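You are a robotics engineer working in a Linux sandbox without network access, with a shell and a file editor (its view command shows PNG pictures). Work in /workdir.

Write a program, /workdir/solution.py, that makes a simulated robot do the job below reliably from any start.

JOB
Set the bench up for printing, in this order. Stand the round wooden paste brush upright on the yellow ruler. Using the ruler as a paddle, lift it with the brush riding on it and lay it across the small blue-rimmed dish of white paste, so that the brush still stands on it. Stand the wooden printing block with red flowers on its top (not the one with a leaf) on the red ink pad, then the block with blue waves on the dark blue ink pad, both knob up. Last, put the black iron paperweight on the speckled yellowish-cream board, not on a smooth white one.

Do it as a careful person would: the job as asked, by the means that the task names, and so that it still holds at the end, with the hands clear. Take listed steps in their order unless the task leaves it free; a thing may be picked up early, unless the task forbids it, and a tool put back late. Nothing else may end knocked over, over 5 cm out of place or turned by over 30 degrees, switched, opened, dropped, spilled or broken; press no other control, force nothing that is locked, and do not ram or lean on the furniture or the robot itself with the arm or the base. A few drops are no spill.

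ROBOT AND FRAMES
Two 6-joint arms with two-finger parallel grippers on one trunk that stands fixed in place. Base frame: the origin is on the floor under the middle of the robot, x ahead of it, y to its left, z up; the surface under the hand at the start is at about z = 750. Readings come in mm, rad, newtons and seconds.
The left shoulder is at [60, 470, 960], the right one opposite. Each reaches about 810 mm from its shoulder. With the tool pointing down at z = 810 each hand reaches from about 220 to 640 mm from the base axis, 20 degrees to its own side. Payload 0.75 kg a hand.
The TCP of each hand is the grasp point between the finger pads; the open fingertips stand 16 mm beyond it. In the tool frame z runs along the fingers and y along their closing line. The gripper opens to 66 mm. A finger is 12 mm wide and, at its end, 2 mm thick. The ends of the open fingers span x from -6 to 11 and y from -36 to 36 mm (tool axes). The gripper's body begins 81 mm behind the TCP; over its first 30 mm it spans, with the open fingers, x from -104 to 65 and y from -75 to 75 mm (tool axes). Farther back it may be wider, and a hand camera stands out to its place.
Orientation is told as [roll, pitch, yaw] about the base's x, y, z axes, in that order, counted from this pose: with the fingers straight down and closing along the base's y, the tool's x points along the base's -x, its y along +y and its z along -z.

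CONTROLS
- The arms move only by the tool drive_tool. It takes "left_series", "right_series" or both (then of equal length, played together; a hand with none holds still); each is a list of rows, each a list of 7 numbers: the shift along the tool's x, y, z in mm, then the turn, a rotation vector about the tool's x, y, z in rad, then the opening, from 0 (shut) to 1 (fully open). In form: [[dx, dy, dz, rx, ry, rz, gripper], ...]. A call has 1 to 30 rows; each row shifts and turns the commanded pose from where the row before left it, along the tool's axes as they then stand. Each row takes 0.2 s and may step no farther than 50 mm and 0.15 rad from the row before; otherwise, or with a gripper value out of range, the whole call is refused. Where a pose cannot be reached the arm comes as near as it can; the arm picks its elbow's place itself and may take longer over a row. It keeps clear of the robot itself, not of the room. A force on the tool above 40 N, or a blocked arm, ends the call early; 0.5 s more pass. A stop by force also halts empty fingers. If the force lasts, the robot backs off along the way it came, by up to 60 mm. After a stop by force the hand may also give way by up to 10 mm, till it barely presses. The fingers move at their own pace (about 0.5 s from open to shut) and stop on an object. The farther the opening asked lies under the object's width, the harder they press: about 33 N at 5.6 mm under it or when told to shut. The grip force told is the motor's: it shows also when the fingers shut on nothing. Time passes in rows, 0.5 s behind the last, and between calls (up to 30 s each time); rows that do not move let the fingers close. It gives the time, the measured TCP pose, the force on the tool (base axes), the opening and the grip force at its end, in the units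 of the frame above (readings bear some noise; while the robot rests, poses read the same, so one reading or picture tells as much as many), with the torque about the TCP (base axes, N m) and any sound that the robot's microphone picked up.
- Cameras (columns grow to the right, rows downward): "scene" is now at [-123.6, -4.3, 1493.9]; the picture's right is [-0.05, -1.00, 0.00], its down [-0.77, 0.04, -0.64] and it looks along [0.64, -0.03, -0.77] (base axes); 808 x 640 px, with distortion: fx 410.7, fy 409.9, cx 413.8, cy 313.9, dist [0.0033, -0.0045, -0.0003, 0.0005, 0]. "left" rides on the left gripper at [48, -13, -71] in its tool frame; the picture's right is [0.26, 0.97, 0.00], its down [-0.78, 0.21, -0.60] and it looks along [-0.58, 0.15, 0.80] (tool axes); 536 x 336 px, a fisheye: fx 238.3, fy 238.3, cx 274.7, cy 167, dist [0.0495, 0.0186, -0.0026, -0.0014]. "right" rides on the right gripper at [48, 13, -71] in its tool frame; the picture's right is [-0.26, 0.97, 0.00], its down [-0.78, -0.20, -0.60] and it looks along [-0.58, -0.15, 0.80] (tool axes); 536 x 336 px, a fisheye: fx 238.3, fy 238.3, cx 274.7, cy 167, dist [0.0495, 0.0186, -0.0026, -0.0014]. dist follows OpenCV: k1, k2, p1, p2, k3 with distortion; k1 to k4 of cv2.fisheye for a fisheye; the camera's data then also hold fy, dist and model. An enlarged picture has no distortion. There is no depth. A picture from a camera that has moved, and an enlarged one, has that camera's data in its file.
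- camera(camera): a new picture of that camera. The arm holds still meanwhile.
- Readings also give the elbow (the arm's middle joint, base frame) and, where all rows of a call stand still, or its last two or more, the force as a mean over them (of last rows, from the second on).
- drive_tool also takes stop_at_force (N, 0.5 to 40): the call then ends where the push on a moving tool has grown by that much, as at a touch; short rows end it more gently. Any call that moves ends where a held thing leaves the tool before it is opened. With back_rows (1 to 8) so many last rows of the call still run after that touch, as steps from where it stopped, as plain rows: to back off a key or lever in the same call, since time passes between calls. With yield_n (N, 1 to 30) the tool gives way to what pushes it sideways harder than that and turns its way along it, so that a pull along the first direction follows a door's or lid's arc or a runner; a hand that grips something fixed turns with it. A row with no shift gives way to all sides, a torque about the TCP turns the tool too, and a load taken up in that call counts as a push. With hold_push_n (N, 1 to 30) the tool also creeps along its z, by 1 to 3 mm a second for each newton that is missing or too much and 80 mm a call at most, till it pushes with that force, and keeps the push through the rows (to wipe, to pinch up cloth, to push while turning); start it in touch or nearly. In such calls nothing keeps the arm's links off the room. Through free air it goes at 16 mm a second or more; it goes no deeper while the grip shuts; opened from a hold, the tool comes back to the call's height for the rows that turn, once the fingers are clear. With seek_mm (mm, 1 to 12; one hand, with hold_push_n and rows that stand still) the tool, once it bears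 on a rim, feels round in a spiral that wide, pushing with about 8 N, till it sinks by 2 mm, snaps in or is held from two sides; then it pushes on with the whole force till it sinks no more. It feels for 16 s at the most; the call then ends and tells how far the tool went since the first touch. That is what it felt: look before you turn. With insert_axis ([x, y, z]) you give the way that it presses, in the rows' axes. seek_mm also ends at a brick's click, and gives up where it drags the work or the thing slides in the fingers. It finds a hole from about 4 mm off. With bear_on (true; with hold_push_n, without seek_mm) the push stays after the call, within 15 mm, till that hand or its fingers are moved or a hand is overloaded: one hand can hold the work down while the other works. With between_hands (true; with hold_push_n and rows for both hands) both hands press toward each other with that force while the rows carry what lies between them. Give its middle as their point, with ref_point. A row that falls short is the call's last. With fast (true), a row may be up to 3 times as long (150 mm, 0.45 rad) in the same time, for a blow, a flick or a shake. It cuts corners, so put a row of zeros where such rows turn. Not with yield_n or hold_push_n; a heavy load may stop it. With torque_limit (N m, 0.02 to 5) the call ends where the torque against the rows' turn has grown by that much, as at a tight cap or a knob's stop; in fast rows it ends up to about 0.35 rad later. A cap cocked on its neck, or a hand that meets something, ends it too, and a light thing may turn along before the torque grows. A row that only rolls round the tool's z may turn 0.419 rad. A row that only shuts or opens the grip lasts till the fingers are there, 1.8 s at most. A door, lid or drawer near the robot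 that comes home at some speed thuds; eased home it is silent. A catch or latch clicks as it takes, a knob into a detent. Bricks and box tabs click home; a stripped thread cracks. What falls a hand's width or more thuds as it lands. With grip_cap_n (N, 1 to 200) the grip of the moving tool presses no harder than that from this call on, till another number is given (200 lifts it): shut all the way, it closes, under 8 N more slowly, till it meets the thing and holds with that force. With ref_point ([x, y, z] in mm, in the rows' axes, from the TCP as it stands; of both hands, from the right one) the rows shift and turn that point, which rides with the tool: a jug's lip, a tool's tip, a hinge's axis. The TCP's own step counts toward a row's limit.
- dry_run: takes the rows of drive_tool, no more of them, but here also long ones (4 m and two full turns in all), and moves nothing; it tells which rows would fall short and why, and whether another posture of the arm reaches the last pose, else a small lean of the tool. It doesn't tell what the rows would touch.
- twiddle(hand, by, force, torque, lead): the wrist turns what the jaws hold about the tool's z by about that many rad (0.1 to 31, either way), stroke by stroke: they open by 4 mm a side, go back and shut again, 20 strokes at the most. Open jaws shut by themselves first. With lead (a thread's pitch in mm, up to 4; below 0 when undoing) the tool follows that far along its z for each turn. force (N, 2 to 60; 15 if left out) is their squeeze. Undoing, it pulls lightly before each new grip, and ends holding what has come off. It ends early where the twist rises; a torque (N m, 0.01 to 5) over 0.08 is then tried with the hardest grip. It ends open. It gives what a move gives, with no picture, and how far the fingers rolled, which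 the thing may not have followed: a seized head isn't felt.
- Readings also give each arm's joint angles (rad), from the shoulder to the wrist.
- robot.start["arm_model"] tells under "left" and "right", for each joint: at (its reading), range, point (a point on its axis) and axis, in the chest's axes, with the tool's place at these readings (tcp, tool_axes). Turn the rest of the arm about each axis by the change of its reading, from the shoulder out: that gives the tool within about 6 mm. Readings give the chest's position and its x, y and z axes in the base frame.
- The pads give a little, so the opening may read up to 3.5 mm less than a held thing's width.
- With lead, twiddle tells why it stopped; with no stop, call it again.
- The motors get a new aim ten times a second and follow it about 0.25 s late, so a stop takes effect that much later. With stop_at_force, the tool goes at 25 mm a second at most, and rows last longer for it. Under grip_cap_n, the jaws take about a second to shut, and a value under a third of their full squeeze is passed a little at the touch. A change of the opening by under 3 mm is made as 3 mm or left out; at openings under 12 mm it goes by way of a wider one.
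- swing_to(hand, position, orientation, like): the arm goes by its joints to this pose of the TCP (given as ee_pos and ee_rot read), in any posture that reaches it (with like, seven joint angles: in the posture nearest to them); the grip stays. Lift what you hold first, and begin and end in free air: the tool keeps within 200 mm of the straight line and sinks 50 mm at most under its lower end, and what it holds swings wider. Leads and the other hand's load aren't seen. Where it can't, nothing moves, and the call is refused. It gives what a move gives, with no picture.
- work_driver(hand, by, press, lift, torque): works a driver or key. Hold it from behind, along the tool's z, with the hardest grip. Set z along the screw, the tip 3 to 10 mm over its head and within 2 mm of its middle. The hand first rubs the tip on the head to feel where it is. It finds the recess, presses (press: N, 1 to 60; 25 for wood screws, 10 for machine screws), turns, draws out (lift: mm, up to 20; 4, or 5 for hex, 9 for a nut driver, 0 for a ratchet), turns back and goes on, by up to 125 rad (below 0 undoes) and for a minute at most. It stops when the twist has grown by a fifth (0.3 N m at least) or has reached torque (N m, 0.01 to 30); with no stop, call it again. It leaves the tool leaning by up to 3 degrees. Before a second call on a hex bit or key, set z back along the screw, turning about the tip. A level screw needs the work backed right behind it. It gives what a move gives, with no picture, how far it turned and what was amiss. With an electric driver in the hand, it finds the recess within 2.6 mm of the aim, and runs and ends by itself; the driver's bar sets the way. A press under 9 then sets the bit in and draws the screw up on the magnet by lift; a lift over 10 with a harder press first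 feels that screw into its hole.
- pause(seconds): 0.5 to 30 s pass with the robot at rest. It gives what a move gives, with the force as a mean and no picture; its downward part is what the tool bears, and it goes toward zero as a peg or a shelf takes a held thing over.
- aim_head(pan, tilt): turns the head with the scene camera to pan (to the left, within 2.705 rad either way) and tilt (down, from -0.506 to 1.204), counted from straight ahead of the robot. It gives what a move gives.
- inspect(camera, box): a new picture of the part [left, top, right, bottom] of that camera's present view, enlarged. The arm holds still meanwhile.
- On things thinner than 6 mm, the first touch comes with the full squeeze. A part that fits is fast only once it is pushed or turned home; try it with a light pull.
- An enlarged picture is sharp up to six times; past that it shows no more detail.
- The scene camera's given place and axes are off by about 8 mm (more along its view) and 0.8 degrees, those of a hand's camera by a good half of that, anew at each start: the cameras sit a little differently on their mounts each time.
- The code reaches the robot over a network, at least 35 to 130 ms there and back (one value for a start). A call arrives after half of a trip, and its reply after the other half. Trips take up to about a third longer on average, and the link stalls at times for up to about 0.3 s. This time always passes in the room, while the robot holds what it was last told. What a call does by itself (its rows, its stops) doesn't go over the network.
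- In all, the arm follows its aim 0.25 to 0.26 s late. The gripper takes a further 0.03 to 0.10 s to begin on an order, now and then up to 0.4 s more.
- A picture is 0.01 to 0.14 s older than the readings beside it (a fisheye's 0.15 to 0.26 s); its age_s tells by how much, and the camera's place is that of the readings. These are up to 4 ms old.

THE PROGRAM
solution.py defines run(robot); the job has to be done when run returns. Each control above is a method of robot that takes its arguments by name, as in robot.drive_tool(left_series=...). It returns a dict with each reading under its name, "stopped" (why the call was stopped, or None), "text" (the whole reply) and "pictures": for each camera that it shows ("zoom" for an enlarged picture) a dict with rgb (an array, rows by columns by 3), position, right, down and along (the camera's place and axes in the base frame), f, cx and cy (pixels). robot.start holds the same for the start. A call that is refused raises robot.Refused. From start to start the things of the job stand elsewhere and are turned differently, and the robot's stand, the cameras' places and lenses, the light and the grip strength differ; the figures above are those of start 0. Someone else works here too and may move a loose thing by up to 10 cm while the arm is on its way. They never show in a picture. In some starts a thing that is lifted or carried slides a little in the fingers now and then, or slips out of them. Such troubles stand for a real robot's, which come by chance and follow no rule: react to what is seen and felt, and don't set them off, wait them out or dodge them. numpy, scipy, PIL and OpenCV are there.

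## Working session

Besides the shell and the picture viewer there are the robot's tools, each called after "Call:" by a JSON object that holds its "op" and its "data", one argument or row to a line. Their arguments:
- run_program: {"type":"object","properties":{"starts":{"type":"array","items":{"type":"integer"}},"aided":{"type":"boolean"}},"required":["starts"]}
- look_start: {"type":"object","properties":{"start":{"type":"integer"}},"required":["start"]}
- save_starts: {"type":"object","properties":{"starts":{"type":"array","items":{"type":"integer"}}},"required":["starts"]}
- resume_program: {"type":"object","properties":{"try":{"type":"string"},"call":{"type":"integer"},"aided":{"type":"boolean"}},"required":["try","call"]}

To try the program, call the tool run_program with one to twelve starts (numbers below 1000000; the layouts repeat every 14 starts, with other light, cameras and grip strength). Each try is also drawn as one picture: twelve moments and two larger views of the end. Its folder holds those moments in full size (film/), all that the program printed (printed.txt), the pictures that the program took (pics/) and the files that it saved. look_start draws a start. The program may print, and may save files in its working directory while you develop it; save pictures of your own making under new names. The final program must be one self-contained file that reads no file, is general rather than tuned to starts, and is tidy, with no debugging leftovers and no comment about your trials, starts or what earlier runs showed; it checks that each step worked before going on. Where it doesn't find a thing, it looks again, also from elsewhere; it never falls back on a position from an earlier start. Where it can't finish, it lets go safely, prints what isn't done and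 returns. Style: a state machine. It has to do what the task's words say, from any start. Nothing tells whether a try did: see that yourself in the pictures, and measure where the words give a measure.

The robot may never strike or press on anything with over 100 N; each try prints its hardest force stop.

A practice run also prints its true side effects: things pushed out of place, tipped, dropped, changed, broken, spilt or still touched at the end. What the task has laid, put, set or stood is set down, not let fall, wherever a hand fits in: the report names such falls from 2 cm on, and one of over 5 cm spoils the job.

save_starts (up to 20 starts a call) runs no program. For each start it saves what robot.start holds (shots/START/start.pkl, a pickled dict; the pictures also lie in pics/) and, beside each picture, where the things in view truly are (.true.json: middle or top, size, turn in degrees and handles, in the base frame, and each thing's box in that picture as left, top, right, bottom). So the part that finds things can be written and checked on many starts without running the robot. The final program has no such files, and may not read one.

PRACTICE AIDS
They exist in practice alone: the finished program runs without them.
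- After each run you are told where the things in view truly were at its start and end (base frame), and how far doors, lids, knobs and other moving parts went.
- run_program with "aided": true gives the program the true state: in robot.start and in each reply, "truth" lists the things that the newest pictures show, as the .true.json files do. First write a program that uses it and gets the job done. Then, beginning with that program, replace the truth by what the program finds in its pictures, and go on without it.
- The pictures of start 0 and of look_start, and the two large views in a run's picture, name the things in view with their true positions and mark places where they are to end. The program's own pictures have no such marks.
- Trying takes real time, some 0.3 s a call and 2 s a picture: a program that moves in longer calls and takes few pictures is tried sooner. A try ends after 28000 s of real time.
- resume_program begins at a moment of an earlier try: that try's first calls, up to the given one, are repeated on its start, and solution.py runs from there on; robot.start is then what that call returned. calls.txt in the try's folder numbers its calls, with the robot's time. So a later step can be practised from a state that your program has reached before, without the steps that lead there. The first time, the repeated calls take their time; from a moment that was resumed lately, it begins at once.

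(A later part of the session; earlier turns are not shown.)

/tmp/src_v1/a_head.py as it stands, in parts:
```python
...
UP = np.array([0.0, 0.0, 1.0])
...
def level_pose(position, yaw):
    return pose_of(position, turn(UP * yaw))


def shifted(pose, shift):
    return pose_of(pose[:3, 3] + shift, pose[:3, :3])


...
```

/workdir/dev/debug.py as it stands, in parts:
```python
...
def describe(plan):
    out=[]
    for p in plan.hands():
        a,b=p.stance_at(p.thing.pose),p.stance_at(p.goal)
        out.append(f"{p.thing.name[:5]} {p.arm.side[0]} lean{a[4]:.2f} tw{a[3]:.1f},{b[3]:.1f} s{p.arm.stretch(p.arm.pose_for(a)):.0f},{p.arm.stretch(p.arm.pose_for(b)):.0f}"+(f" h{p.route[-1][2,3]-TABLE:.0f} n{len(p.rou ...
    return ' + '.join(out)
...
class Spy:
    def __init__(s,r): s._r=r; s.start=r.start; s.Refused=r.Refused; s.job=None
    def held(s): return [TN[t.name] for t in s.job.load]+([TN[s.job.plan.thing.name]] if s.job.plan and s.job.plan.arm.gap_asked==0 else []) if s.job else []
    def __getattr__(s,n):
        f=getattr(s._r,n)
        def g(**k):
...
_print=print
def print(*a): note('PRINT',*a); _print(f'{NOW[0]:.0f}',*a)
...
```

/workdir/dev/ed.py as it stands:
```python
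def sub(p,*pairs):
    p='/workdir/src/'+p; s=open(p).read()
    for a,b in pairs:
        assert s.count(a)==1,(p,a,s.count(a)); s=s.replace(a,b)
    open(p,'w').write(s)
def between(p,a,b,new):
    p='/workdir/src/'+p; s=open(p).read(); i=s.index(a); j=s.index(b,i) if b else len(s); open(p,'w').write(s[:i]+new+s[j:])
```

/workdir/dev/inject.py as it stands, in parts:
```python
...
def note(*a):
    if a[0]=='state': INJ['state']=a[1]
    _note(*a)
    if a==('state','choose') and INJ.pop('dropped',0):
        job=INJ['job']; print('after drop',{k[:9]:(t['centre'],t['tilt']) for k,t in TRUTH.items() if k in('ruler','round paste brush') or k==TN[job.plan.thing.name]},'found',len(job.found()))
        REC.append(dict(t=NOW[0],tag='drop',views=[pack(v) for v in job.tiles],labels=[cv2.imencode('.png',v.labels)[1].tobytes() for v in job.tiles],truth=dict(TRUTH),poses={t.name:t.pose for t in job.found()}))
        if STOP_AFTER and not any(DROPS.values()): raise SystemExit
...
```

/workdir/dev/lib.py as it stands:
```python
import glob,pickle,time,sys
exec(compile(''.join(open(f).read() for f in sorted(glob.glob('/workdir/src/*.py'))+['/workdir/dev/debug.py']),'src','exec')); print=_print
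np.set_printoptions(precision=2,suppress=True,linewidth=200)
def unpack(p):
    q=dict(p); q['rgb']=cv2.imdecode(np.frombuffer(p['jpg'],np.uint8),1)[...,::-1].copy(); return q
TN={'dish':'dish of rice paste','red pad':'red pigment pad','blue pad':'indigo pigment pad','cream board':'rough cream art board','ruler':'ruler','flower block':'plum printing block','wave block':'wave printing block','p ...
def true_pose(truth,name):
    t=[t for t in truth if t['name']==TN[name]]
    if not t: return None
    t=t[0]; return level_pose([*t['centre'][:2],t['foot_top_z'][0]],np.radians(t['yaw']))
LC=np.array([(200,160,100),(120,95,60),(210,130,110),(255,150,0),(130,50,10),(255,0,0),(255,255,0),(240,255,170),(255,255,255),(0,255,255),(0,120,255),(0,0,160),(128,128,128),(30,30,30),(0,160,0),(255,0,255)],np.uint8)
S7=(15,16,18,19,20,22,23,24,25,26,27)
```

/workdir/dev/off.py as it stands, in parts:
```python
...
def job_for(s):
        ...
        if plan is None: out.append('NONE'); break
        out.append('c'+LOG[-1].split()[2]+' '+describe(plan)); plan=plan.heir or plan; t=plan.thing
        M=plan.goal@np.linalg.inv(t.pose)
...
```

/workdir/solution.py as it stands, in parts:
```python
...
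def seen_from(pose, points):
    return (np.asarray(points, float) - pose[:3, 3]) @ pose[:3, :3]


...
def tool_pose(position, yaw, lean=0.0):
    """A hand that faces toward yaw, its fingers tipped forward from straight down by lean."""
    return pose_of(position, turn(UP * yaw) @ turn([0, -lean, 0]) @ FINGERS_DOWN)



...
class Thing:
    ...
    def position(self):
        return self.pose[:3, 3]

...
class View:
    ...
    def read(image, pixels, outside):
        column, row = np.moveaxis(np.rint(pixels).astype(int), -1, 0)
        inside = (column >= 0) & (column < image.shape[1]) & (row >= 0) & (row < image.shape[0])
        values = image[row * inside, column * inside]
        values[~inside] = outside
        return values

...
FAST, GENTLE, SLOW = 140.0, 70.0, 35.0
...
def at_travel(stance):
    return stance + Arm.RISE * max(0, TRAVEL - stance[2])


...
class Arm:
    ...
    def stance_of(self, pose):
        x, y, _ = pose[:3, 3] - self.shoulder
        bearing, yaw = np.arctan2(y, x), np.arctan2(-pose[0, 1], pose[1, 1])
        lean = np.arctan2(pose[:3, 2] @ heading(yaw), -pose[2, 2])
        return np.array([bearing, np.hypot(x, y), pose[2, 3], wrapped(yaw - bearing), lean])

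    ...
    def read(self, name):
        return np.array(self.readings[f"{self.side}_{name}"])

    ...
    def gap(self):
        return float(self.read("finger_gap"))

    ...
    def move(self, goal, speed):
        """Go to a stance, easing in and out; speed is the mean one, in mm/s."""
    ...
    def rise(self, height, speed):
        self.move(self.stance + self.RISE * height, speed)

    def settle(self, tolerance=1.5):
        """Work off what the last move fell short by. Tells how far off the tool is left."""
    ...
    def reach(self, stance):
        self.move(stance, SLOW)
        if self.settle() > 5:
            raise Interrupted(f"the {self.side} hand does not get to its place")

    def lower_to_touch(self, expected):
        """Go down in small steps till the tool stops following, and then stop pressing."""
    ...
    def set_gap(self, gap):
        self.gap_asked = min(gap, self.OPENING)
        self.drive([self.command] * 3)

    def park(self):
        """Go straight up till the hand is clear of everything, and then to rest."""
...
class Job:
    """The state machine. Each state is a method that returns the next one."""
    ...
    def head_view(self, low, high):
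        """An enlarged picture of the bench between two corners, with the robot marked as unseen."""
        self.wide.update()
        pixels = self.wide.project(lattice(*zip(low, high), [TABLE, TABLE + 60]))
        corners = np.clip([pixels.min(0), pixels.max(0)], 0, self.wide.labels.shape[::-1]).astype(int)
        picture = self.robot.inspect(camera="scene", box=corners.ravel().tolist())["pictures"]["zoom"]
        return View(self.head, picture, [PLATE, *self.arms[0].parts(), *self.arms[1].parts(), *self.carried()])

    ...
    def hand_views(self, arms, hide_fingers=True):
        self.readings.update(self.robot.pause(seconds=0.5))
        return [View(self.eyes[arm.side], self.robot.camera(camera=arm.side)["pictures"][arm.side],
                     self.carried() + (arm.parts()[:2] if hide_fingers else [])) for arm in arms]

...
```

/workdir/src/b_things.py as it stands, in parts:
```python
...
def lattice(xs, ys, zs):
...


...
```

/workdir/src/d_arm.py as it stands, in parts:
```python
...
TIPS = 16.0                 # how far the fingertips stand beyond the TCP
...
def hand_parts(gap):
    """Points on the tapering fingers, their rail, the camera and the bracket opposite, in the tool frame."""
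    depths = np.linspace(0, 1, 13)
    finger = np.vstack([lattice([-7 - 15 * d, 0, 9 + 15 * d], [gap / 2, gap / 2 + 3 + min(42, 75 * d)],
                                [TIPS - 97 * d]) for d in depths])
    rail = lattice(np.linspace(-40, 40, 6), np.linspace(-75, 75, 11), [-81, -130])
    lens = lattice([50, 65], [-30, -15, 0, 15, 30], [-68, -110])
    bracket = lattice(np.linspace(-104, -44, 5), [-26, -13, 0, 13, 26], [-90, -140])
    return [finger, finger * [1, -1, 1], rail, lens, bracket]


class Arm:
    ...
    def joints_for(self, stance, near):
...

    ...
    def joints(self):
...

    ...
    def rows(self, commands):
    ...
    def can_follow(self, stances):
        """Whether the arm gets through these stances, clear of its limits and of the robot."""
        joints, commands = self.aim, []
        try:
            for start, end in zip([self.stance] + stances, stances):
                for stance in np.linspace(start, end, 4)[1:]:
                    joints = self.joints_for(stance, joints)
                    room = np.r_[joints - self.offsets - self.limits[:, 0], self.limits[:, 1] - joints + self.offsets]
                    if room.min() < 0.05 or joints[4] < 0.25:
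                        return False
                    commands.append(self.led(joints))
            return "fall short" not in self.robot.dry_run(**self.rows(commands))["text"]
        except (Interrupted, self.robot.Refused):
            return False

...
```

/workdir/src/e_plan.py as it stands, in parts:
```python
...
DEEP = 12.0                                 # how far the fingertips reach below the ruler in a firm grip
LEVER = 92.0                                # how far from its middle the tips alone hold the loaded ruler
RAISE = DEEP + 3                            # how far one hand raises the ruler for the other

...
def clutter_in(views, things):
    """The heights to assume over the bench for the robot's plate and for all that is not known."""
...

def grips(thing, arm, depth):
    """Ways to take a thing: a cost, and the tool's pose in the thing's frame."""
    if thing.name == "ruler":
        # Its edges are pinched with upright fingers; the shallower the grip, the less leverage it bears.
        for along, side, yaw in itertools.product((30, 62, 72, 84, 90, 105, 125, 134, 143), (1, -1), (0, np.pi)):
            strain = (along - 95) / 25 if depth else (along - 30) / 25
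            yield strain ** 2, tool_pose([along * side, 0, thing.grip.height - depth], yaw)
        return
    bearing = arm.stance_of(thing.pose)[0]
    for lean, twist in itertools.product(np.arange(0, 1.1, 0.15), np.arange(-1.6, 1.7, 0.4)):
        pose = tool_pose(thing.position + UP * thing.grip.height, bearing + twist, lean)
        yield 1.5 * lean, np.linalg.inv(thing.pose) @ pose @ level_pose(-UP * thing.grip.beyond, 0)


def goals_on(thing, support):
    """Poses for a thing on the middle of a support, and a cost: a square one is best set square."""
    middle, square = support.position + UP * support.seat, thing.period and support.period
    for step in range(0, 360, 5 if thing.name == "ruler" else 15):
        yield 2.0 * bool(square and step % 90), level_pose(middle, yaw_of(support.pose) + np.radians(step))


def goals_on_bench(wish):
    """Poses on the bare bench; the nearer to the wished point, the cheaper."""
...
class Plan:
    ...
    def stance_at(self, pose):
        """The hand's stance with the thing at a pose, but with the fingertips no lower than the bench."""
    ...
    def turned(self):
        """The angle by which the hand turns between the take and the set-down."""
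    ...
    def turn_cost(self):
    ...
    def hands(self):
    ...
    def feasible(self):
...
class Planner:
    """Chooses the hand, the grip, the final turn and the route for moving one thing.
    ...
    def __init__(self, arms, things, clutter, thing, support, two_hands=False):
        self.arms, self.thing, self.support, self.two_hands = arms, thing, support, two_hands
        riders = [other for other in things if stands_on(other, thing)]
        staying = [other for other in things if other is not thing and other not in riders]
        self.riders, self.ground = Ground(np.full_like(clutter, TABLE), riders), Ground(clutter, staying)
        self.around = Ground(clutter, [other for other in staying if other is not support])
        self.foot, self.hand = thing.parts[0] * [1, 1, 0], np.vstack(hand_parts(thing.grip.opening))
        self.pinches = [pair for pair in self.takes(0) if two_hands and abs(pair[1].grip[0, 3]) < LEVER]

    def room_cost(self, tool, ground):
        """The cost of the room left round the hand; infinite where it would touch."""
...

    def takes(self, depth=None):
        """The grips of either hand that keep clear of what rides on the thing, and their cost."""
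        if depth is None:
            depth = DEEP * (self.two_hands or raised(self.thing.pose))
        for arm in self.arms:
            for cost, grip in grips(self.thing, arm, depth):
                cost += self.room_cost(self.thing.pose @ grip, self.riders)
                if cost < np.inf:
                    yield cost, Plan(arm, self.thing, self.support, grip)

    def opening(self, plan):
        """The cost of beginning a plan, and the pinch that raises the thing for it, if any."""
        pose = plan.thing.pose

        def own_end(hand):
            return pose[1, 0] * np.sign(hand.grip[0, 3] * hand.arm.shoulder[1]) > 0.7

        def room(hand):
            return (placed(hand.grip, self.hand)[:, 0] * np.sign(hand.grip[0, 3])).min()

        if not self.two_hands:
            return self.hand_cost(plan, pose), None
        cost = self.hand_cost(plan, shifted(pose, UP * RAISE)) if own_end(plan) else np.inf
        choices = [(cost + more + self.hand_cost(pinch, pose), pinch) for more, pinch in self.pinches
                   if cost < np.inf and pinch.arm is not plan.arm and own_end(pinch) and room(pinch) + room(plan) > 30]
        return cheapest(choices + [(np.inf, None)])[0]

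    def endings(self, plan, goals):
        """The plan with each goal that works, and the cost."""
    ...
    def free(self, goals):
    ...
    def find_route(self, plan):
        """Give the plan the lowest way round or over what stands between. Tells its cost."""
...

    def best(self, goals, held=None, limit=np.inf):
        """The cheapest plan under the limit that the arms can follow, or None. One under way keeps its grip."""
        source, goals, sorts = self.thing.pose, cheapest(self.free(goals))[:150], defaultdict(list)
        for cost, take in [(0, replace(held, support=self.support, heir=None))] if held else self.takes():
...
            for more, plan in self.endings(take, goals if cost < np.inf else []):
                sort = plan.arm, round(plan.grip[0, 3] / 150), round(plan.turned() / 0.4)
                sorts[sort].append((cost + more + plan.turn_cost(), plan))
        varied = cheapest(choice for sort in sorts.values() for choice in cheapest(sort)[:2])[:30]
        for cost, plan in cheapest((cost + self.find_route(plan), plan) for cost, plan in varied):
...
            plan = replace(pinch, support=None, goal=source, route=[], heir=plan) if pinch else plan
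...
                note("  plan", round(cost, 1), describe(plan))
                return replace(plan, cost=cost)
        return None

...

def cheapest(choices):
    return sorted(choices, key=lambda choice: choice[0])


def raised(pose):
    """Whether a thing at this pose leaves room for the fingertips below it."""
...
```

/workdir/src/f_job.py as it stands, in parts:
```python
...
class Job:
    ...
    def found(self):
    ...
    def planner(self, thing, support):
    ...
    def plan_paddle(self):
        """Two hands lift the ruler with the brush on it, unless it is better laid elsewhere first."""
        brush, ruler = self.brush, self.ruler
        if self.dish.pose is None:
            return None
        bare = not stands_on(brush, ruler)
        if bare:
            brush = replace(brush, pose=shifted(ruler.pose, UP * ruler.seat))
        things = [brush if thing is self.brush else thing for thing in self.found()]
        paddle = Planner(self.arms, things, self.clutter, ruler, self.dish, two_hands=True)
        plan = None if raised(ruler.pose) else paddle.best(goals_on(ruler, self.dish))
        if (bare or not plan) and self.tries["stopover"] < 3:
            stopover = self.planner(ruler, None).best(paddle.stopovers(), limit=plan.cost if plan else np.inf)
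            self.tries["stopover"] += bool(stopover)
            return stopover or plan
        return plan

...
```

```bash
cd /workdir; grep -nE " 21[5-8]\.[0-9]" runs/018_start137/calls.txt | head; head -3 runs/018_start137/calls.txt; cat > dev/exp4.py <<'EOF'

# ---- experiment: how near can the hand come to the brush; what lever holds
def run(robot):
    spy=Spy(robot); J=spy.job=Job(spy)
    st=J.prepare
    while st!=J.choose: st=st()
    def tb(): t=TRUTH['round paste brush']; return np.array(t['centre']),t['tilt']
    def tr(): t=TRUTH['ruler']; return t['centre'],t['tilt']
    def pose(arm,d,rev,z):
        R=J.ruler.pose; s=np.sign(R[1,0]*arm.shoulder[1]); b=seen_from(R,[*tb()[0][:2],750])[0]
        return arm.stance_of(R@tool_pose([b+s*d,0,z],(np.pi if s>0 else 0)+np.pi*rev))
    L,R=J.arms
    _print('brush offset',seen_from(J.ruler.pose,[*tb()[0][:2],750]))
    L.gap_asked=48; L.move(at_travel(pose(L,95,1,16)),FAST); L.move(pose(L,95,1,24),GENTLE)
    for d in (88,84,80,76):
      for press in (0,4):
        L.reach(pose(L,d,1,24)); L.lower_to_touch(766)
        if press: L.rise(-press,SLOW)
        L.set_gap(0); g=L.gap(); L.rise(15,SLOW); L.settle(); J.hand_views([L]); _print('hold',d,press,g,L.read('finger_force'),tr(),tb())
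        L.lower_to_touch(766); L.set_gap(48); L.rise(8,SLOW)
    for arm,rev,d0 in((L,1,80),(R,0,62)):
        arm.gap_asked=48
        if arm is R: arm.move(at_travel(pose(arm,d0,rev,16)),FAST); arm.move(pose(arm,d0,rev,24),GENTLE)
        arm.reach(pose(arm,d0,rev,17)); b0=tb()[0]; goals=[(d,pose(arm,d,rev,17)) for d in range(d0-2,30,-3)]
        for d,g in goals:
            arm.reach(g); J.hand_views([arm]); T=arm.pose()
            _print(arm.side,d,round(np.linalg.norm(T[:2,3]-b0[:2]),1),round(T[2,3],1),tb()[0]-b0,tb()[1])
            if np.abs(tb()[0]-b0).max()>1 or tb()[1]>1: break
        J.head_view(J.ruler.position[:2]-120,J.ruler.position[:2]+120)
        arm.reach(pose(arm,d0+8,rev,24)); arm.park()
EOF
cat src/*.py dev/debug.py dev/exp4.py > solution.py
```

```text
129:129 215.1 s drive_tool
130:130 216.7 s drive_tool
131:131 217.5 s swing_to
132:132 217.6 s inspect
133:133 217.8 s inspect
134:134 217.9 s inspect
1 2.1 s swing_to
2 4.0 s swing_to
3 5.2 s aim_head
```

Call:
{"op": "resume_program", "data": {
  "try": "018_start137",
  "call": 131,
  "aided": true
}}

```text
start 137: the program crashed; ended at 218 s after 0 calls; force stops 0; side effects: none; picture: runs/019_start137/film.png
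truly, at the start (base frame, mm): round paste brush middle [375.0, 196.0, 797.0], turned 57.0 degrees; ruler middle [328.0, -79.0, 751.0], turned 94.0 degrees; dish of rice paste middle [468.0, -49.0, 761.0], turned -177.0 degrees; plum printing block middle [277.0, -387.0, 786.0], turned 57.0 degrees; red pigment pad middle [533.0, -409.0, 759.0], turned -87.0 degrees; wave printing block middle [377.0, -332.0, 786.0], turned 170.0 degrees; indigo pigment pad middle [540.0, -210.0, 759.0], turned -90.0 degrees; iron paperweight middle [285.0, 184.0, 770.0], turned 90.0 degrees; rough cream art board middle [508.0, 205.0, 751.0], turned 100.0 degrees; sponge middle [550.0, 65.0, 766.0]; kitchen scale tare button middle [624.0, -225.0, 769.0], slid to -0.0 (shut 0.0, open 2.0); blank art board middle [560.0, 360.0, 751.0], turned -92.0 degrees; rinsing bowl middle [730.0, 80.0, 784.0], turned -90.0 degrees
truly, at the end (base frame, mm): round paste brush middle [331.0, -82.0, 800.0], turned 61.0 degrees; ruler middle [328.0, -79.0, 751.0], turned 94.0 degrees; dish of rice paste middle [468.0, -49.0, 761.0], turned -177.0 degrees; plum printing block middle [277.0, -387.0, 786.0], turned 57.0 degrees; red pigment pad middle [533.0, -409.0, 759.0], turned -87.0 degrees; wave printing block middle [377.0, -332.0, 786.0], turned 170.0 degrees; indigo pigment pad middle [540.0, -210.0, 759.0], turned -90.0 degrees; iron paperweight middle [285.0, 184.0, 770.0], turned 90.0 degrees; rough cream art board middle [508.0, 205.0, 751.0], turned 100.0 degrees; pink cards in an open sleeve middle [320.0, -650.0, 751.0], turned -90.0 degrees; blue wave gift box lid middle [540.0, -640.0, 779.0], turned -88.0 degrees; wave paper offcut middle [540.0, 625.0, 750.0], turned -6.0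 degrees; blank art board middle [560.0, 510.0, 751.0], turned -87.0 degrees; blue wave gift box middle [540.0, -640.0, 770.0], turned -88.0 degrees; cream pulp coaster middle [540.0, 720.0, 751.0], turned -85.0 degrees; blank art board middle [560.0, 360.0, 751.0], turned -92.0 degrees
truly, parts that move: kitchen scale tare button slides from 0 (shut) to 2 (open) mm: -0 at the start, -0 to -0 on the way, -0 at the end; sealer arm turns from -28 (shut) to 0 (open) degrees: -28 at the start, -28 to -28 on the way, -28 at the end; sealer timer dial turns from -60 (shut) to 60 (open) degrees: -60 at the start, -60 to -60 on the way, -60 at the end
Traceback (most recent call last):
  File "solution.py", line 1517, in run
    spy=Spy(robot); J=spy.job=Job(spy)
                              ~~~^^^^^
  File "solution.py", line 1082, in __init__
    self.arms = [Arm(robot, side, self.readings) for side in ("left", "right")]
                 ~~~^^^^^^^^^^^^^^^^^^^^^^^^^^^^
  File "solution.py", line 586, in __init__
    self.lens = np.linalg.inv(self.read_pose()) @ camera_pose(robot.start["pictures"][side])
                                                              ~~~~~~~~~~~~~~~~~~~~~~~^^^^^^
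KeyError: 'left'
```

```bash
cd /workdir; python - <<'EOF'
s=open('dev/debug.py').read()
s=s.replace("    def __init__(s,r): s._r=r; s.start=r.start; s.Refused=r.Refused; s.job=None\n","    def __init__(s,r):\n        s._r=r; s.start=dict(r.start); s.Refused=r.Refused; s.job=None\n        if 'left' not in (s.start.get('pictures') or {}): s.start['pictures']={k:r.camera(camera=k)['pictures'][k] for k in('left','right')}\n")
open('dev/debug.py','w').write(s)
EOF
cat src/*.py dev/debug.py dev/exp4.py > solution.py
```

```text
(no output)
```

Call:
{"op": "resume_program", "data": {
  "try": "018_start137",
  "call": 131,
  "aided": true
}}

```text
start 137: the program ran to its end; ended at 687 s after 379 calls; force stops 0; side effects: none; picture: runs/020_start137/film.png
truly, at the start (base frame, mm): round paste brush middle [375.0, 196.0, 797.0], turned 57.0 degrees; ruler middle [328.0, -79.0, 751.0], turned 94.0 degrees; dish of rice paste middle [468.0, -49.0, 761.0], turned -177.0 degrees; plum printing block middle [277.0, -387.0, 786.0], turned 57.0 degrees; red pigment pad middle [533.0, -409.0, 759.0], turned -87.0 degrees; wave printing block middle [377.0, -332.0, 786.0], turned 170.0 degrees; indigo pigment pad middle [540.0, -210.0, 759.0], turned -90.0 degrees; iron paperweight middle [285.0, 184.0, 770.0], turned 90.0 degrees; rough cream art board middle [508.0, 205.0, 751.0], turned 100.0 degrees; sponge middle [550.0, 65.0, 766.0]; kitchen scale tare button middle [624.0, -225.0, 769.0], slid to -0.0 (shut 0.0, open 2.0); blank art board middle [560.0, 360.0, 751.0], turned -92.0 degrees; rinsing bowl middle [730.0, 80.0, 784.0], turned -90.0 degrees
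truly, at the end (base frame, mm): round paste brush middle [333.0, -85.0, 800.0], turned 58.0 degrees; ruler middle [330.0, -80.0, 751.0], turned 94.0 degrees; dish of rice paste middle [468.0, -49.0, 761.0], turned -177.0 degrees; plum printing block middle [277.0, -387.0, 786.0], turned 57.0 degrees; red pigment pad middle [533.0, -409.0, 759.0], turned -87.0 degrees; wave printing block middle [377.0, -332.0, 786.0], turned 170.0 degrees; indigo pigment pad middle [540.0, -210.0, 759.0], turned -90.0 degrees; iron paperweight middle [285.0, 184.0, 770.0], turned 90.0 degrees; rough cream art board middle [508.0, 205.0, 751.0], turned 100.0 degrees; pink cards in an open sleeve middle [320.0, -650.0, 751.0], turned -90.0 degrees; blue wave gift box lid middle [540.0, -640.0, 779.0], turned -88.0 degrees; wave paper offcut middle [540.0, 625.0, 750.0], turned -6.0 degrees; blue wave gift box middle [540.0, -640.0, 770.0], turned -88.0 degrees; blank art board middle [560.0, 510.0, 751.0], turned -87.0 degrees; cream pulp coaster middle [540.0, 720.0, 751.0], turned -85.0 degrees; blank art board middle [560.0, 360.0, 751.0], turned -92.0 degrees
truly, parts that move: kitchen scale tare button slides from 0 (shut) to 2 (open) mm: -0 at the start, -0 to -0 on the way, -0 at the end; middle bench drawer slides from 0 (shut) to 360 (open) mm: 0 at the start, 0 to 0 on the way, 0 at the end; right bench drawer slides from 0 (shut) to 360 (open) mm: 0 at the start, 0 to 0 on the way, 0 at the end; sealer arm turns from -28 (shut) to 0 (open) degrees: -28 at the start, -28 to -28 on the way, -28 at the end; sealer timer dial turns from -60 (shut) to 60 (open) degrees: -60 at the start, -60 to -60 on the way, -60 at the end
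brush offset [-4.72 -9.04  0.  ]
hold 88 0 33.0 24.2 ([328.0, -79.0, 766.0], 0) (array([331., -82., 815.]), 0)
hold 88 4 33.0 23.8 ([329.0, -79.0, 763.0], 0) (array([332., -82., 812.]), 0)
hold 84 0 33.0 23.9 ([329.0, -83.0, 769.0], 1) (array([332., -86., 818.]), 1)
hold 84 4 33.0 23.7 ([330.0, -80.0, 763.0], 0) (array([332., -83., 812.]), 0)
hold 80 0 33.2 23.8 ([328.0, -81.0, 761.0], 3) (array([330., -85., 810.]), 3)
hold 80 4 33.2 23.9 ([328.0, -81.0, 760.0], 3) (array([332., -85., 808.]), 3)
hold 76 0 33.0 24.1 ([327.0, -81.0, 767.0], 0) (array([332., -83., 815.]), 0)
hold 76 4 33.0 24.1 ([330.0, -80.0, 762.0], 0) (array([334., -81., 810.]), 0)
left 78 79.6 766.0 [0. 0. 0.] 0
left 75 76.1 766.3 [0. 0. 0.] 0
left 72 73.4 766.2 [ 0. -1.  0.] 0
left 69 70.4 766.2 [ 0. -4.  0.] 0
right 60 61.0 766.4 [0. 0. 0.] 0
right 57 58.0 767.0 [0. 0. 0.] 0
right 54 55.8 766.7 [0. 0. 0.] 0
right 51 52.3 766.8 [0. 0. 0.] 0
right 48 50.5 766.4 [0. 0. 0.] 0
right 45 45.7 767.3 [0. 0. 0.] 0
right 42 43.4 766.8 [0. 0. 0.] 0
right 39 40.9 767.0 [0. 0. 0.] 0
right 36 38.2 766.3 [0. 0. 0.] 0
right 33 35.6 766.4 [0. 0. 0.] 0
```

```bash
cd /workdir; ls runs/020_start137/pics | tail -8; python - <<'EOF'
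import cv2,glob,numpy as np
z=sorted(glob.glob('/workdir/runs/020_start137/pics/*zoom.png'))[-2:]
r=sorted(glob.glob('/workdir/runs/020_start137/pics/*right.png'))[-1:]
ims=[cv2.imread(f) for f in z+r]
ims=[cv2.resize(i,(int(i.shape[1]*480/i.shape[0]),480)) for i in ims]
cv2.imwrite('/workdir/v/a.png',np.hstack(ims))
EOF
```

```text
543_right.json
543_right.png
546_right.json
546_right.png
549_right.json
549_right.png
550_zoom.json
550_zoom.png
```

View /workdir/v/a.png

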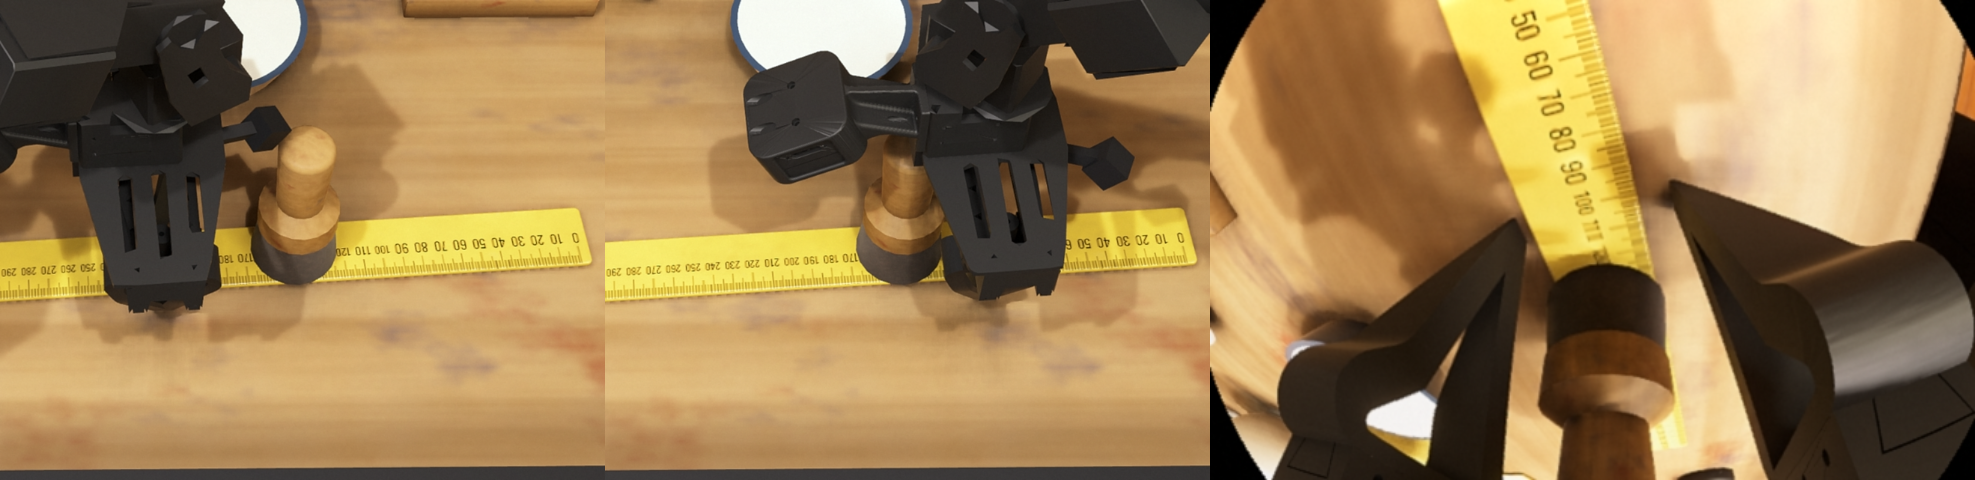

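```bash
cd /workdir/dev; cat > tmp.py <<'EOF'
from ed import *
between('e_plan.py','def grips(thing, arm, depth):','def goals_on(','''def ruler_grips(deep):
    """Ways to take the ruler by its edges: a cost, and the tool's pose in the ruler's frame.

    The very tips, upright, bear little leverage. A deep grip keeps outside the dish and may lean outward.
    """
    places = (72, 86, 105, 125, 134, 143) if deep else (30, 50, 56, 62, 72, 80, 86, 105, 125, 143)
    for along, side, yaw, lean in itertools.product(places, (1, -1), (0, np.pi), (0, 0.4) if deep else [0]):
        strain = (along - 95) / 25 if deep else (along - 30) / 18
        tips = tool_pose([along * side, 0, -DEEP * deep], yaw, -lean * side * np.cos(yaw))
        yield strain ** 2 + 2 * lean, tips @ level_pose(-UP * TIPS, 0)


def knob_grips(thing, arm):
    """Ways to take a thing by its knob or handle: a cost, and the tool's pose in the thing's frame."""
    bearing = arm.stance_of(thing.pose)[0]
    for lean, twist in itertools.product(np.arange(0, 1.1, 0.15), np.arange(-1.6, 1.7, 0.4)):
        pose = tool_pose(thing.position + UP * thing.grip.height, bearing + twist, lean)
        yield 1.5 * lean, np.linalg.inv(thing.pose) @ pose @ level_pose(-UP * thing.grip.beyond, 0)


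''')
between('e_plan.py','    def takes(self, depth=None):','    def opening(','''    def takes(self, deep=None):
        """The grips of either hand that keep clear of what rides on the thing, and their cost."""
        if deep is None:
            deep = self.two_hands or raised(self.thing.pose)
        for arm in self.arms:
            for cost, grip in ruler_grips(deep) if self.thing.name == "ruler" else knob_grips(self.thing, arm):
                cost += self.room_cost(self.thing.pose @ grip, self.riders)
                if cost < np.inf:
                    yield cost, Plan(arm, self.thing, self.support, grip)

''')
sub('e_plan.py',('self.takes(0)','self.takes(False)'),('RAISE = DEEP + 3 ','RAISE = DEEP + 7 '),('LEVER = 92.0 ','LEVER = 90.0 '))
sub('d_arm.py',('np.linspace(-40, 40, 6), np.linspace(-75','np.linspace(-35, 35, 6), np.linspace(-75'),('lens = lattice([50, 65]','lens = lattice([48, 62]'))
EOF
python tmp.py; cat > par.sh <<'EOF'
#!/bin/bash
# offline planner on all saved starts, in parallel
cd /workdir/dev; for s in 15 16 18 19 20 22 23 24 25 26 27; do (OMP_NUM_THREADS=1 ONLY=$s python off.py "$@" > /tmp/off_$s.txt 2>&1 &) ; done; sleep 5; while pgrep -f off.py >/dev/null; do sleep 2; done; cat /tmp/off_*.txt | sed 's/lean0.00 //g'
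EOF
chmod +x par.sh; sed -i 's/^S7=.*/import os; S7=(int(os.environ["ONLY"]),) if "ONLY" in os.environ else (15,16,18,19,20,22,23,24,25,26,27)/' lib.py; nproc; time ./par.sh
```

```text
2
15 1 257 c22.6 ruler l tw-0.5,-0.9 s495,480 h44 n2 d30 STOP[330.  50.] 75 | c13.7 ruler r lean0.40 tw0.3,-0.8 s376,471 h44 n3 d-140 + ruler l tw-0.9,-0.9 s464,464 d56
16 2 233 c26.6 ruler r tw0.0,0.4 s513,497 h20 n4 d-30 STOP[270. -50.] -90 | c24.6 ruler r lean0.40 tw0.6,-0.7 s292,479 h61 n2 d140 + ruler l tw-0.4,-0.4 s504,504 d-62
18 4 241 c21.8 ruler r tw0.8,0.5 s454,506 h20 n2 d30 STOP[290. -50.] 90 | c12.1 ruler r lean0.40 tw0.7,-0.4 s306,383 h43 n2 d-140 + ruler l tw-0.5,-0.5 s513,513 d62
19 5 281 c33.8 ruler r tw0.6,0.6 s425,419 h20 n2 d30 STOP[ 290. -150.] 90 | c29.9 ruler r tw0.7,0.3 s370,460 h20 n2 d-30 STOP[310. -50.] 75 | c26.2 ruler r tw0.3,0.3 s460,460 h20 n2 d-30 STOP[310. -50.] 75 | c29.5 ruler l lean0.40 tw-0.9,1.1 s431,580 h61 n3 d149 + ruler r tw0.3,0.3 s441,441 d-50
20 6 161 c26.4 ruler r lean0.40 tw0.7,-0.3 s326,427 h62 n2 d-111 + ruler l tw-0.5,-0.5 s517,517 d86
22 8 283 c24.2 ruler r tw0.4,0.8 s449,457 h20 n2 d30 STOP[ 290. -100.] 105 | c23.8 ruler r tw0.8,0.8 s457,457 h20 n2 d30 STOP[ 290. -100.] 105 | c23.8 ruler r tw0.8,0.8 s457,457 h20 n2 d30 STOP[ 290. -100.] 105 | c32.4 ruler r lean0.40 tw1.1,-1.0 s328,445 h63 n2 d-140 + ruler l tw-0.1,-0.1 s559,559 d56
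23 9 152 c17.7 ruler r lean0.40 tw0.8,-0.5 s330,409 h43 n3 d140 + ruler l tw-0.3,-0.3 s486,486 d-56
24 10 190 c11.6 ruler l lean0.40 tw-0.6,0.1 s399,396 h47 n3 d-140 + ruler r tw0.6,0.6 s448,448 d56
25 11 279 c21.6 ruler r tw0.7,0.6 s451,464 h20 n2 d-30 STOP[310. -50.] 90 | c20.6 ruler r tw0.6,0.6 s464,464 h20 n2 d-30 STOP[310. -50.] 90 | c20.6 ruler r tw0.6,0.6 s464,464 h20 n2 d-30 STOP[310. -50.] 90 | c23.7 ruler l lean0.40 tw-0.6,1.1 s392,546 h61 n2 d140 + ruler r tw0.6,0.6 s442,442 d-56
26 12 168 c14.6 ruler l lean-0.40 tw2.7,2.4 s454,502 h46 n3 d111 + ruler r tw0.6,0.6 s363,363 d-56
27 13 250 c23.1 ruler l tw-0.8,-0.5 s507,479 h39 n4 d-50 STOP[290.   0.] -90 | c11.2 ruler l lean-0.40 tw2.6,1.9 s363,428 h47 n3 d-111 + ruler r tw0.5,0.5 s474,474 d56
real	4m50.846s
user	0m0.646s
sys	0m0.527s
```

```bash
cd /workdir/dev; cat > t18.py <<'EOF'
from off import *
s,x,y,a=map(int,sys.argv[1:5])
J,log=job_for(s)
for t in J.things.values(): t.pose=true_pose(log['truth'],t.name)
J.clutter=clutter_in(J.tiles,J.found())
J.ruler.pose=level_pose([x,y,750],np.radians(a)); J.brush.pose=shifted(J.ruler.pose,UP*3)
P=Planner(J.arms,J.found(),J.clutter,J.ruler,J.dish,True)
old=Plan.feasible
def f(s):
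    r=old(s)
    if not r:
        st=[s.stance_at(p) for p in (s.thing.pose,*s.route,s.goal)]; j=s.arm.aim; out=[]
        for q in [at_travel(st[0]),*st,at_travel(st[-1])]:
            try: j=s.arm.joints_for(q,j); out.append(j.round(2))
            except Interrupted: out.append('X')
        print(r,describe(s),out[0],out[1],out[-2],out[-1])
    return r
Plan.feasible=f
t0=time.time(); P.best(goals_on(J.ruler,J.dish)); print(LOG[-1],time.time()-t0)
goals=P.free(goals_on(J.ruler,J.dish)); rows=[]
for cost,take in P.takes():
    o,p=P.opening(take); e=cheapest(P.endings(take,goals))[:1]
    if e and o<np.inf:
        r=P.find_route(e[0][1]); rows.append((round(cost+o+e[0][0]+r+e[0][1].turn_cost(),1),take.arm.side,round(take.grip[0,3]),round(take.grip[0,0],1),round(cost,1),round(o,1),round(e[0][0],1),round(e[0][1].turned(),2),round(r,1),p.grip[0,3]))
for r in sorted(rows)[:5]: print(*r)
EOF
python t18.py 25 310 -50 90 | tail -12 | cut -c1-260; python t18.py 22 290 -100 105 | tail -12 | cut -c1-260
```

```text
False ruler r lean0.40 tw0.7,-0.7 s322,420 h45 n3 d-140 [ 0.68  0.06  2.13  0.46  0.75 -1.2 ] [ 0.68  0.41  2.22  0.9   0.4  -1.71] [ 1.09  0.58  1.8  -0.58  0.56  1.33] [ 1.09  0.34  1.72 -0.4   0.86  1.09]
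False ruler r lean0.40 tw0.7,-0.8 s322,436 h45 n3 d-140 [ 0.68  0.06  2.13  0.46  0.75 -1.2 ] [ 0.68  0.41  2.22  0.9   0.4  -1.71] [ 1.11  0.62  1.73 -0.57  0.64  1.41] [ 1.11  0.38  1.65 -0.41  0.92  1.19]
False ruler r lean0.40 tw0.7,-0.9 s322,452 h45 n3 d-140 [ 0.68  0.06  2.13  0.46  0.75 -1.2 ] [ 0.68  0.41  2.22  0.9   0.4  -1.71] [ 1.14  0.66  1.65 -0.55  0.71  1.48] [ 1.14  0.43  1.57 -0.42  0.99  1.29]
False ruler r lean0.40 tw0.7,-0.7 s316,415 h45 n3 d-149 [ 0.66  0.04  2.15  0.46  0.76 -1.22] [ 0.66  0.4   2.24  0.92  0.4  -1.75] [ 1.1   0.57  1.83 -0.6   0.56  1.36] [ 1.1   0.32  1.75 -0.41  0.86  1.11]
   0.0   plan 23.7 ruler l lean0.40 tw-0.6,1.1 s392,546 h61 n2 d140 + ruler r lean0.00 tw0.6,0.6 s442,442 d-56 2.4537978172302246
13.8 right -140 -0.9 3.2 4.2 0.2 -1.34 5.2 62.0
14.6 right -149 -0.9 4.5 3.7 0.2 -1.34 5.2 50.0
14.7 right -131 -0.9 2.2 6.1 0.2 -1.34 5.2 72.0
17.3 right -111 -0.9 1.0 10.1 0.2 -1.34 5.1 86.0
21.9 right -92 -0.9 0.9 14.7 0.2 -1.34 5.0 86.0
False ruler r lean0.40 tw1.1,-0.6 s328,382 h45 n3 d-140 [ 0.51  0.07  2.1   0.49  0.92 -1.62] [ 0.51  0.42  2.19  0.78  0.57 -2.  ] [ 1.07  0.5   1.97 -0.65  0.45  1.3 ] [ 1.07  0.23  1.89 -0.39  0.77  0.99]
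False ruler r lean0.40 tw1.1,-0.7 s328,396 h45 n3 d-140 [ 0.51  0.07  2.1   0.49  0.92 -1.62] [ 0.51  0.42  2.19  0.78  0.57 -2.  ] [ 1.11  0.53  1.91 -0.64  0.52  1.39] [ 1.11  0.26  1.83 -0.41  0.82  1.11]
   0.0   plan 32.4 ruler r lean0.40 tw1.1,-1.0 s328,445 h63 n2 d-140 + ruler l lean0.00 tw-0.1,-0.1 s559,559 d56 2.832195997238159
20.2 right -140 -0.9 3.2 10.5 0.2 -1.5 5.2 56.0
20.4 right -111 -0.9 1.0 13.0 0.2 -1.5 5.1 86.0
21.3 right -131 -0.9 2.2 12.6 0.2 -1.5 5.2 72.0
21.5 right -149 -0.9 4.5 10.5 0.2 -1.5 5.2 56.0
34.1 right -111 0.9 1.0 7.8 0.7 4.69 16.6 56.0
```

```bash
cd /workdir/dev; cat > tmp.py <<'EOF'
from ed import *
between('e_plan.py','    def best(self, goals','def cheapest(','''    def workable(self, choices, limit=np.inf):
        """Of these plans, those that the arms can follow, made complete and the cheapest first."""
        for cost, plan in cheapest((cost + self.find_route(plan), plan) for cost, plan in choices if cost < limit):
            pinch = self.opening(plan)[1]
            if pinch:
                plan = Plan(pinch.arm, plan.thing, None, pinch.grip, goal=plan.thing.pose, route=[], heir=plan)
            if cost < limit and all(hand.feasible() for hand in plan.hands()):
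                yield replace(plan, cost=cost)

    def best(self, goals, held=None, limit=np.inf):
        """The cheapest plan under the limit, or None. A plan under way keeps its grip."""
        goals, sorts = cheapest(self.free(goals))[:150], defaultdict(list)
        for cost, take in [(0, replace(held, support=self.support, heir=None))] if held else self.takes():
            cost += 0 if held else self.opening(take)[0]
            for more, plan in self.endings(take, goals if cost < np.inf else []):
                sort = plan.arm, round(plan.grip[0, 3] / 150), round(plan.grip[0, 2], 1), round(plan.turned() / 0.4)
                sorts[sort].append((cost + more + plan.turn_cost(), plan))
        varied = cheapest(choice for sort in sorts.values() for choice in cheapest(sort)[:2])[:40]
        plan = next(self.workable(varied, limit), None)
        note("  plan", plan and round(plan.cost, 1), plan and describe(plan))
        return plan

    def stopovers(self, limit=np.inf):
        """Poses on the bench from which the thing can be taken on to its support, and the whole cost."""
        goals = self.free(goals_on(self.thing, self.support))
        stops = cheapest(self.free(goals_on_bench(self.thing.position)))[:300]
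        for arm in self.arms:
            onward = cheapest((cost + more, plan) for cost, take in self.takes() if take.arm is arm
                              for more, plan in cheapest(self.endings(take, goals))[:1])[:14]
            plans = [(cost + more, replace(plan, thing=replace(self.thing, pose=stop)))
                     for cost, stop in stops for more, plan in onward if cost + more < limit]
            plans = cheapest((cost + self.opening(plan)[0] + plan.turn_cost(), plan) for cost, plan in plans)
            for plan in itertools.islice(self.workable(plans[:50], limit), 8):
                yield plan.cost, plan.thing.pose


''')
sub('f_job.py',('''            stopover = self.planner(ruler, None).best(paddle.stopovers(), limit=plan.cost if plan else np.inf)
''','''            limit = plan.cost if plan else np.inf
            stopover = self.planner(ruler, None).best(paddle.stopovers(limit), limit=limit)
'''))
sub('d_arm.py',('''                    room = np.r_[joints - self.offsets - self.limits[:, 0], self.limits[:, 1] - joints + self.offsets]
                    if room.min() < 0.05 or joints[4] < 0.25:
''','''                    read = joints - self.offsets
                    if np.r_[read - self.limits[:, 0], self.limits[:, 1] - read].min() < 0.05 or read[4] < 0.18:
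'''),('"""Whether the arm gets through these stances, clear of its limits and of the robot."""','"""Whether the arm gets through these stances, clear of its limits, a straight wrist and the robot."""'))
sub('e_plan.py',('(0, 0.4) if deep','(0, 0.33) if deep'))
s=open('off.py').read()
s=s.replace("out.append('c'+LOG[-1].split()[2]+' '+describe(plan))","out.append(f'c{plan.cost:.0f} '+describe(plan))")
open('off.py','w').write(s)
EOF
python tmp.py; time ./par.sh
```

```text
15 1 149 c24 ruler l lean0.33 tw-0.6,1.3 s341,535 h61 n3 d148 + ruler r tw0.6,0.6 s507,507 d-56
16 2 172 c30 ruler r tw0.0,0.5 s513,505 h20 n4 d-30 STOP[290. -50.] -90 | c25 ruler r lean0.33 tw0.7,-0.7 s316,489 h61 n2 d139 + ruler l tw-0.5,-0.5 s504,504 d-72
18 4 169 c21 ruler r tw0.8,0.6 s454,430 h20 n2 d30 STOP[ 310. -150.] 90 | c17 ruler l lean-0.33 tw2.7,2.7 s510,504 h46 n3 d110 + ruler r tw0.8,0.8 s360,360 d-62
19 5 164 c40 ruler r tw0.7,0.3 s333,407 h26 n2 d-86 STOP[310. -50.] 75 | c20 ruler r lean0.33 tw0.4,-0.7 s298,439 h45 n3 d-139 + ruler l tw-0.8,-0.8 s524,524 d72
20 6 97 c30 ruler r lean0.33 tw0.6,-0.3 s349,458 h61 n2 d-91 + ruler l tw2.6,2.6 s517,517 d86
22 8 168 c25 ruler r tw0.4,0.5 s449,461 h20 n2 d30 STOP[ 290. -100.] 90 | c16 ruler r lean0.33 tw0.8,-0.6 s279,386 h45 n3 d-148 + ruler l tw-0.4,-0.4 s563,563 d56
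23 9 71 c19 ruler r lean0.33 tw0.8,-0.5 s333,413 h43 n3 d148 + ruler l tw-0.3,-0.3 s486,486 d-56
24 10 96 c13 ruler l lean0.33 tw-0.6,0.1 s403,402 h47 n3 d-148 + ruler r tw0.6,0.6 s448,448 d56
25 11 136 c18 ruler r lean0.33 tw0.9,-0.7 s344,436 h45 n3 d-130 + ruler l tw-0.4,-0.4 s538,538 d80
26 12 120 c16 ruler l lean-0.33 tw2.7,2.4 s466,511 h46 n3 d110 + ruler r tw0.6,0.6 s358,358 d-62
27 13 170 c21 ruler l tw-0.8,-0.5 s507,479 h39 n4 d-50 STOP[290.   0.] -90 | c11 ruler l lean-0.33 tw2.5,1.9 s359,427 h47 n3 d-130 + ruler r tw0.5,0.5 s474,474 d56
real	2m56.793s
user	0m0.433s
sys	0m0.215s
```

```bash
cd /workdir/dev; cat > tmp.py <<'EOF'
from ed import *
sub('e_plan.py',('''LEVER = 90.0                                # how far from its middle the tips alone hold the loaded ruler
''',''),
('''        self.pinches = [pair for pair in self.takes(False) if two_hands and abs(pair[1].grip[0, 3]) < LEVER]
''','''        self.pinches = list(self.takes(deep=False)) if two_hands else []
'''),
('''    places = (72, 86, 105, 125, 134, 143) if deep else (30, 50, 56, 62, 72, 80, 86, 105, 125, 143)
''','''    places = (72, 86, 105, 125, 134, 143) if deep else (30, 50, 56, 62, 70, 80, 86, 105)
'''),
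('''        strain = (along - 95) / 25 if deep else (along - 30) / 18
''','''        strain = ((along - 95) / 30) ** 2 if deep else (along / 46) ** 5
'''),('yield strain ** 2 + 2 * lean','yield strain + 2 * lean'))
EOF
python tmp.py; time ./par.sh
```

```text
15 1 131 c24 ruler l lean0.33 tw-0.6,1.3 s341,535 h61 n3 d148 + ruler r tw0.6,0.6 s507,507 d-56
16 2 160 c36 ruler r tw0.0,0.5 s513,505 h20 n4 d-30 STOP[290. -50.] -90 | c25 ruler r lean0.33 tw0.7,-0.7 s310,482 h61 n2 d148 + ruler l tw-0.5,-0.5 s518,518 d-56
18 4 164 c22 ruler r tw0.8,0.6 s454,430 h20 n2 d30 STOP[ 310. -150.] 90 | c17 ruler l lean-0.33 tw2.7,2.7 s493,486 h47 n3 d130 + ruler r tw0.7,0.7 s368,368 d-50
19 5 150 c40 ruler r tw0.6,0.5 s425,462 h20 n2 d30 STOP[ 290. -100.] 90 | c23 ruler r lean0.33 tw0.8,-0.6 s279,420 h51 n3 d-148 + ruler l tw-0.4,-0.4 s563,563 d56
20 6 93 c35 ruler r lean-0.33 tw-2.5,2.7 s335,453 h91 n3 d-110 + ruler l tw-0.5,-0.5 s538,538 d62
22 8 137 c26 ruler l lean0.33 tw-0.7,0.6 s452,482 h65 n3 d148 + ruler r tw0.5,0.5 s370,370 d-56
23 9 35 c18 ruler r lean0.33 tw0.8,-0.5 s333,413 h43 n3 d148 + ruler l tw-0.3,-0.3 s486,486 d-56
24 10 91 c12 ruler l lean0.33 tw-0.6,0.1 s403,402 h47 n3 d-148 + ruler r tw0.6,0.6 s448,448 d56
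25 11 134 c20 ruler r lean0.33 tw0.9,-0.7 s339,430 h45 n3 d-139 + ruler l tw-0.4,-0.4 s547,547 d70
26 12 97 c17 ruler l lean-0.33 tw2.7,2.4 s466,511 h46 n3 d110 + ruler r tw0.6,0.6 s358,358 d-62
27 13 160 c21 ruler l tw-0.8,-0.5 s507,479 h39 n4 d-50 STOP[290.   0.] -90 | c11 ruler l lean-0.33 tw2.5,1.9 s359,427 h47 n3 d-130 + ruler r tw0.5,0.5 s479,479 d50
real	2m48.436s
user	0m0.404s
sys	0m0.220s
```

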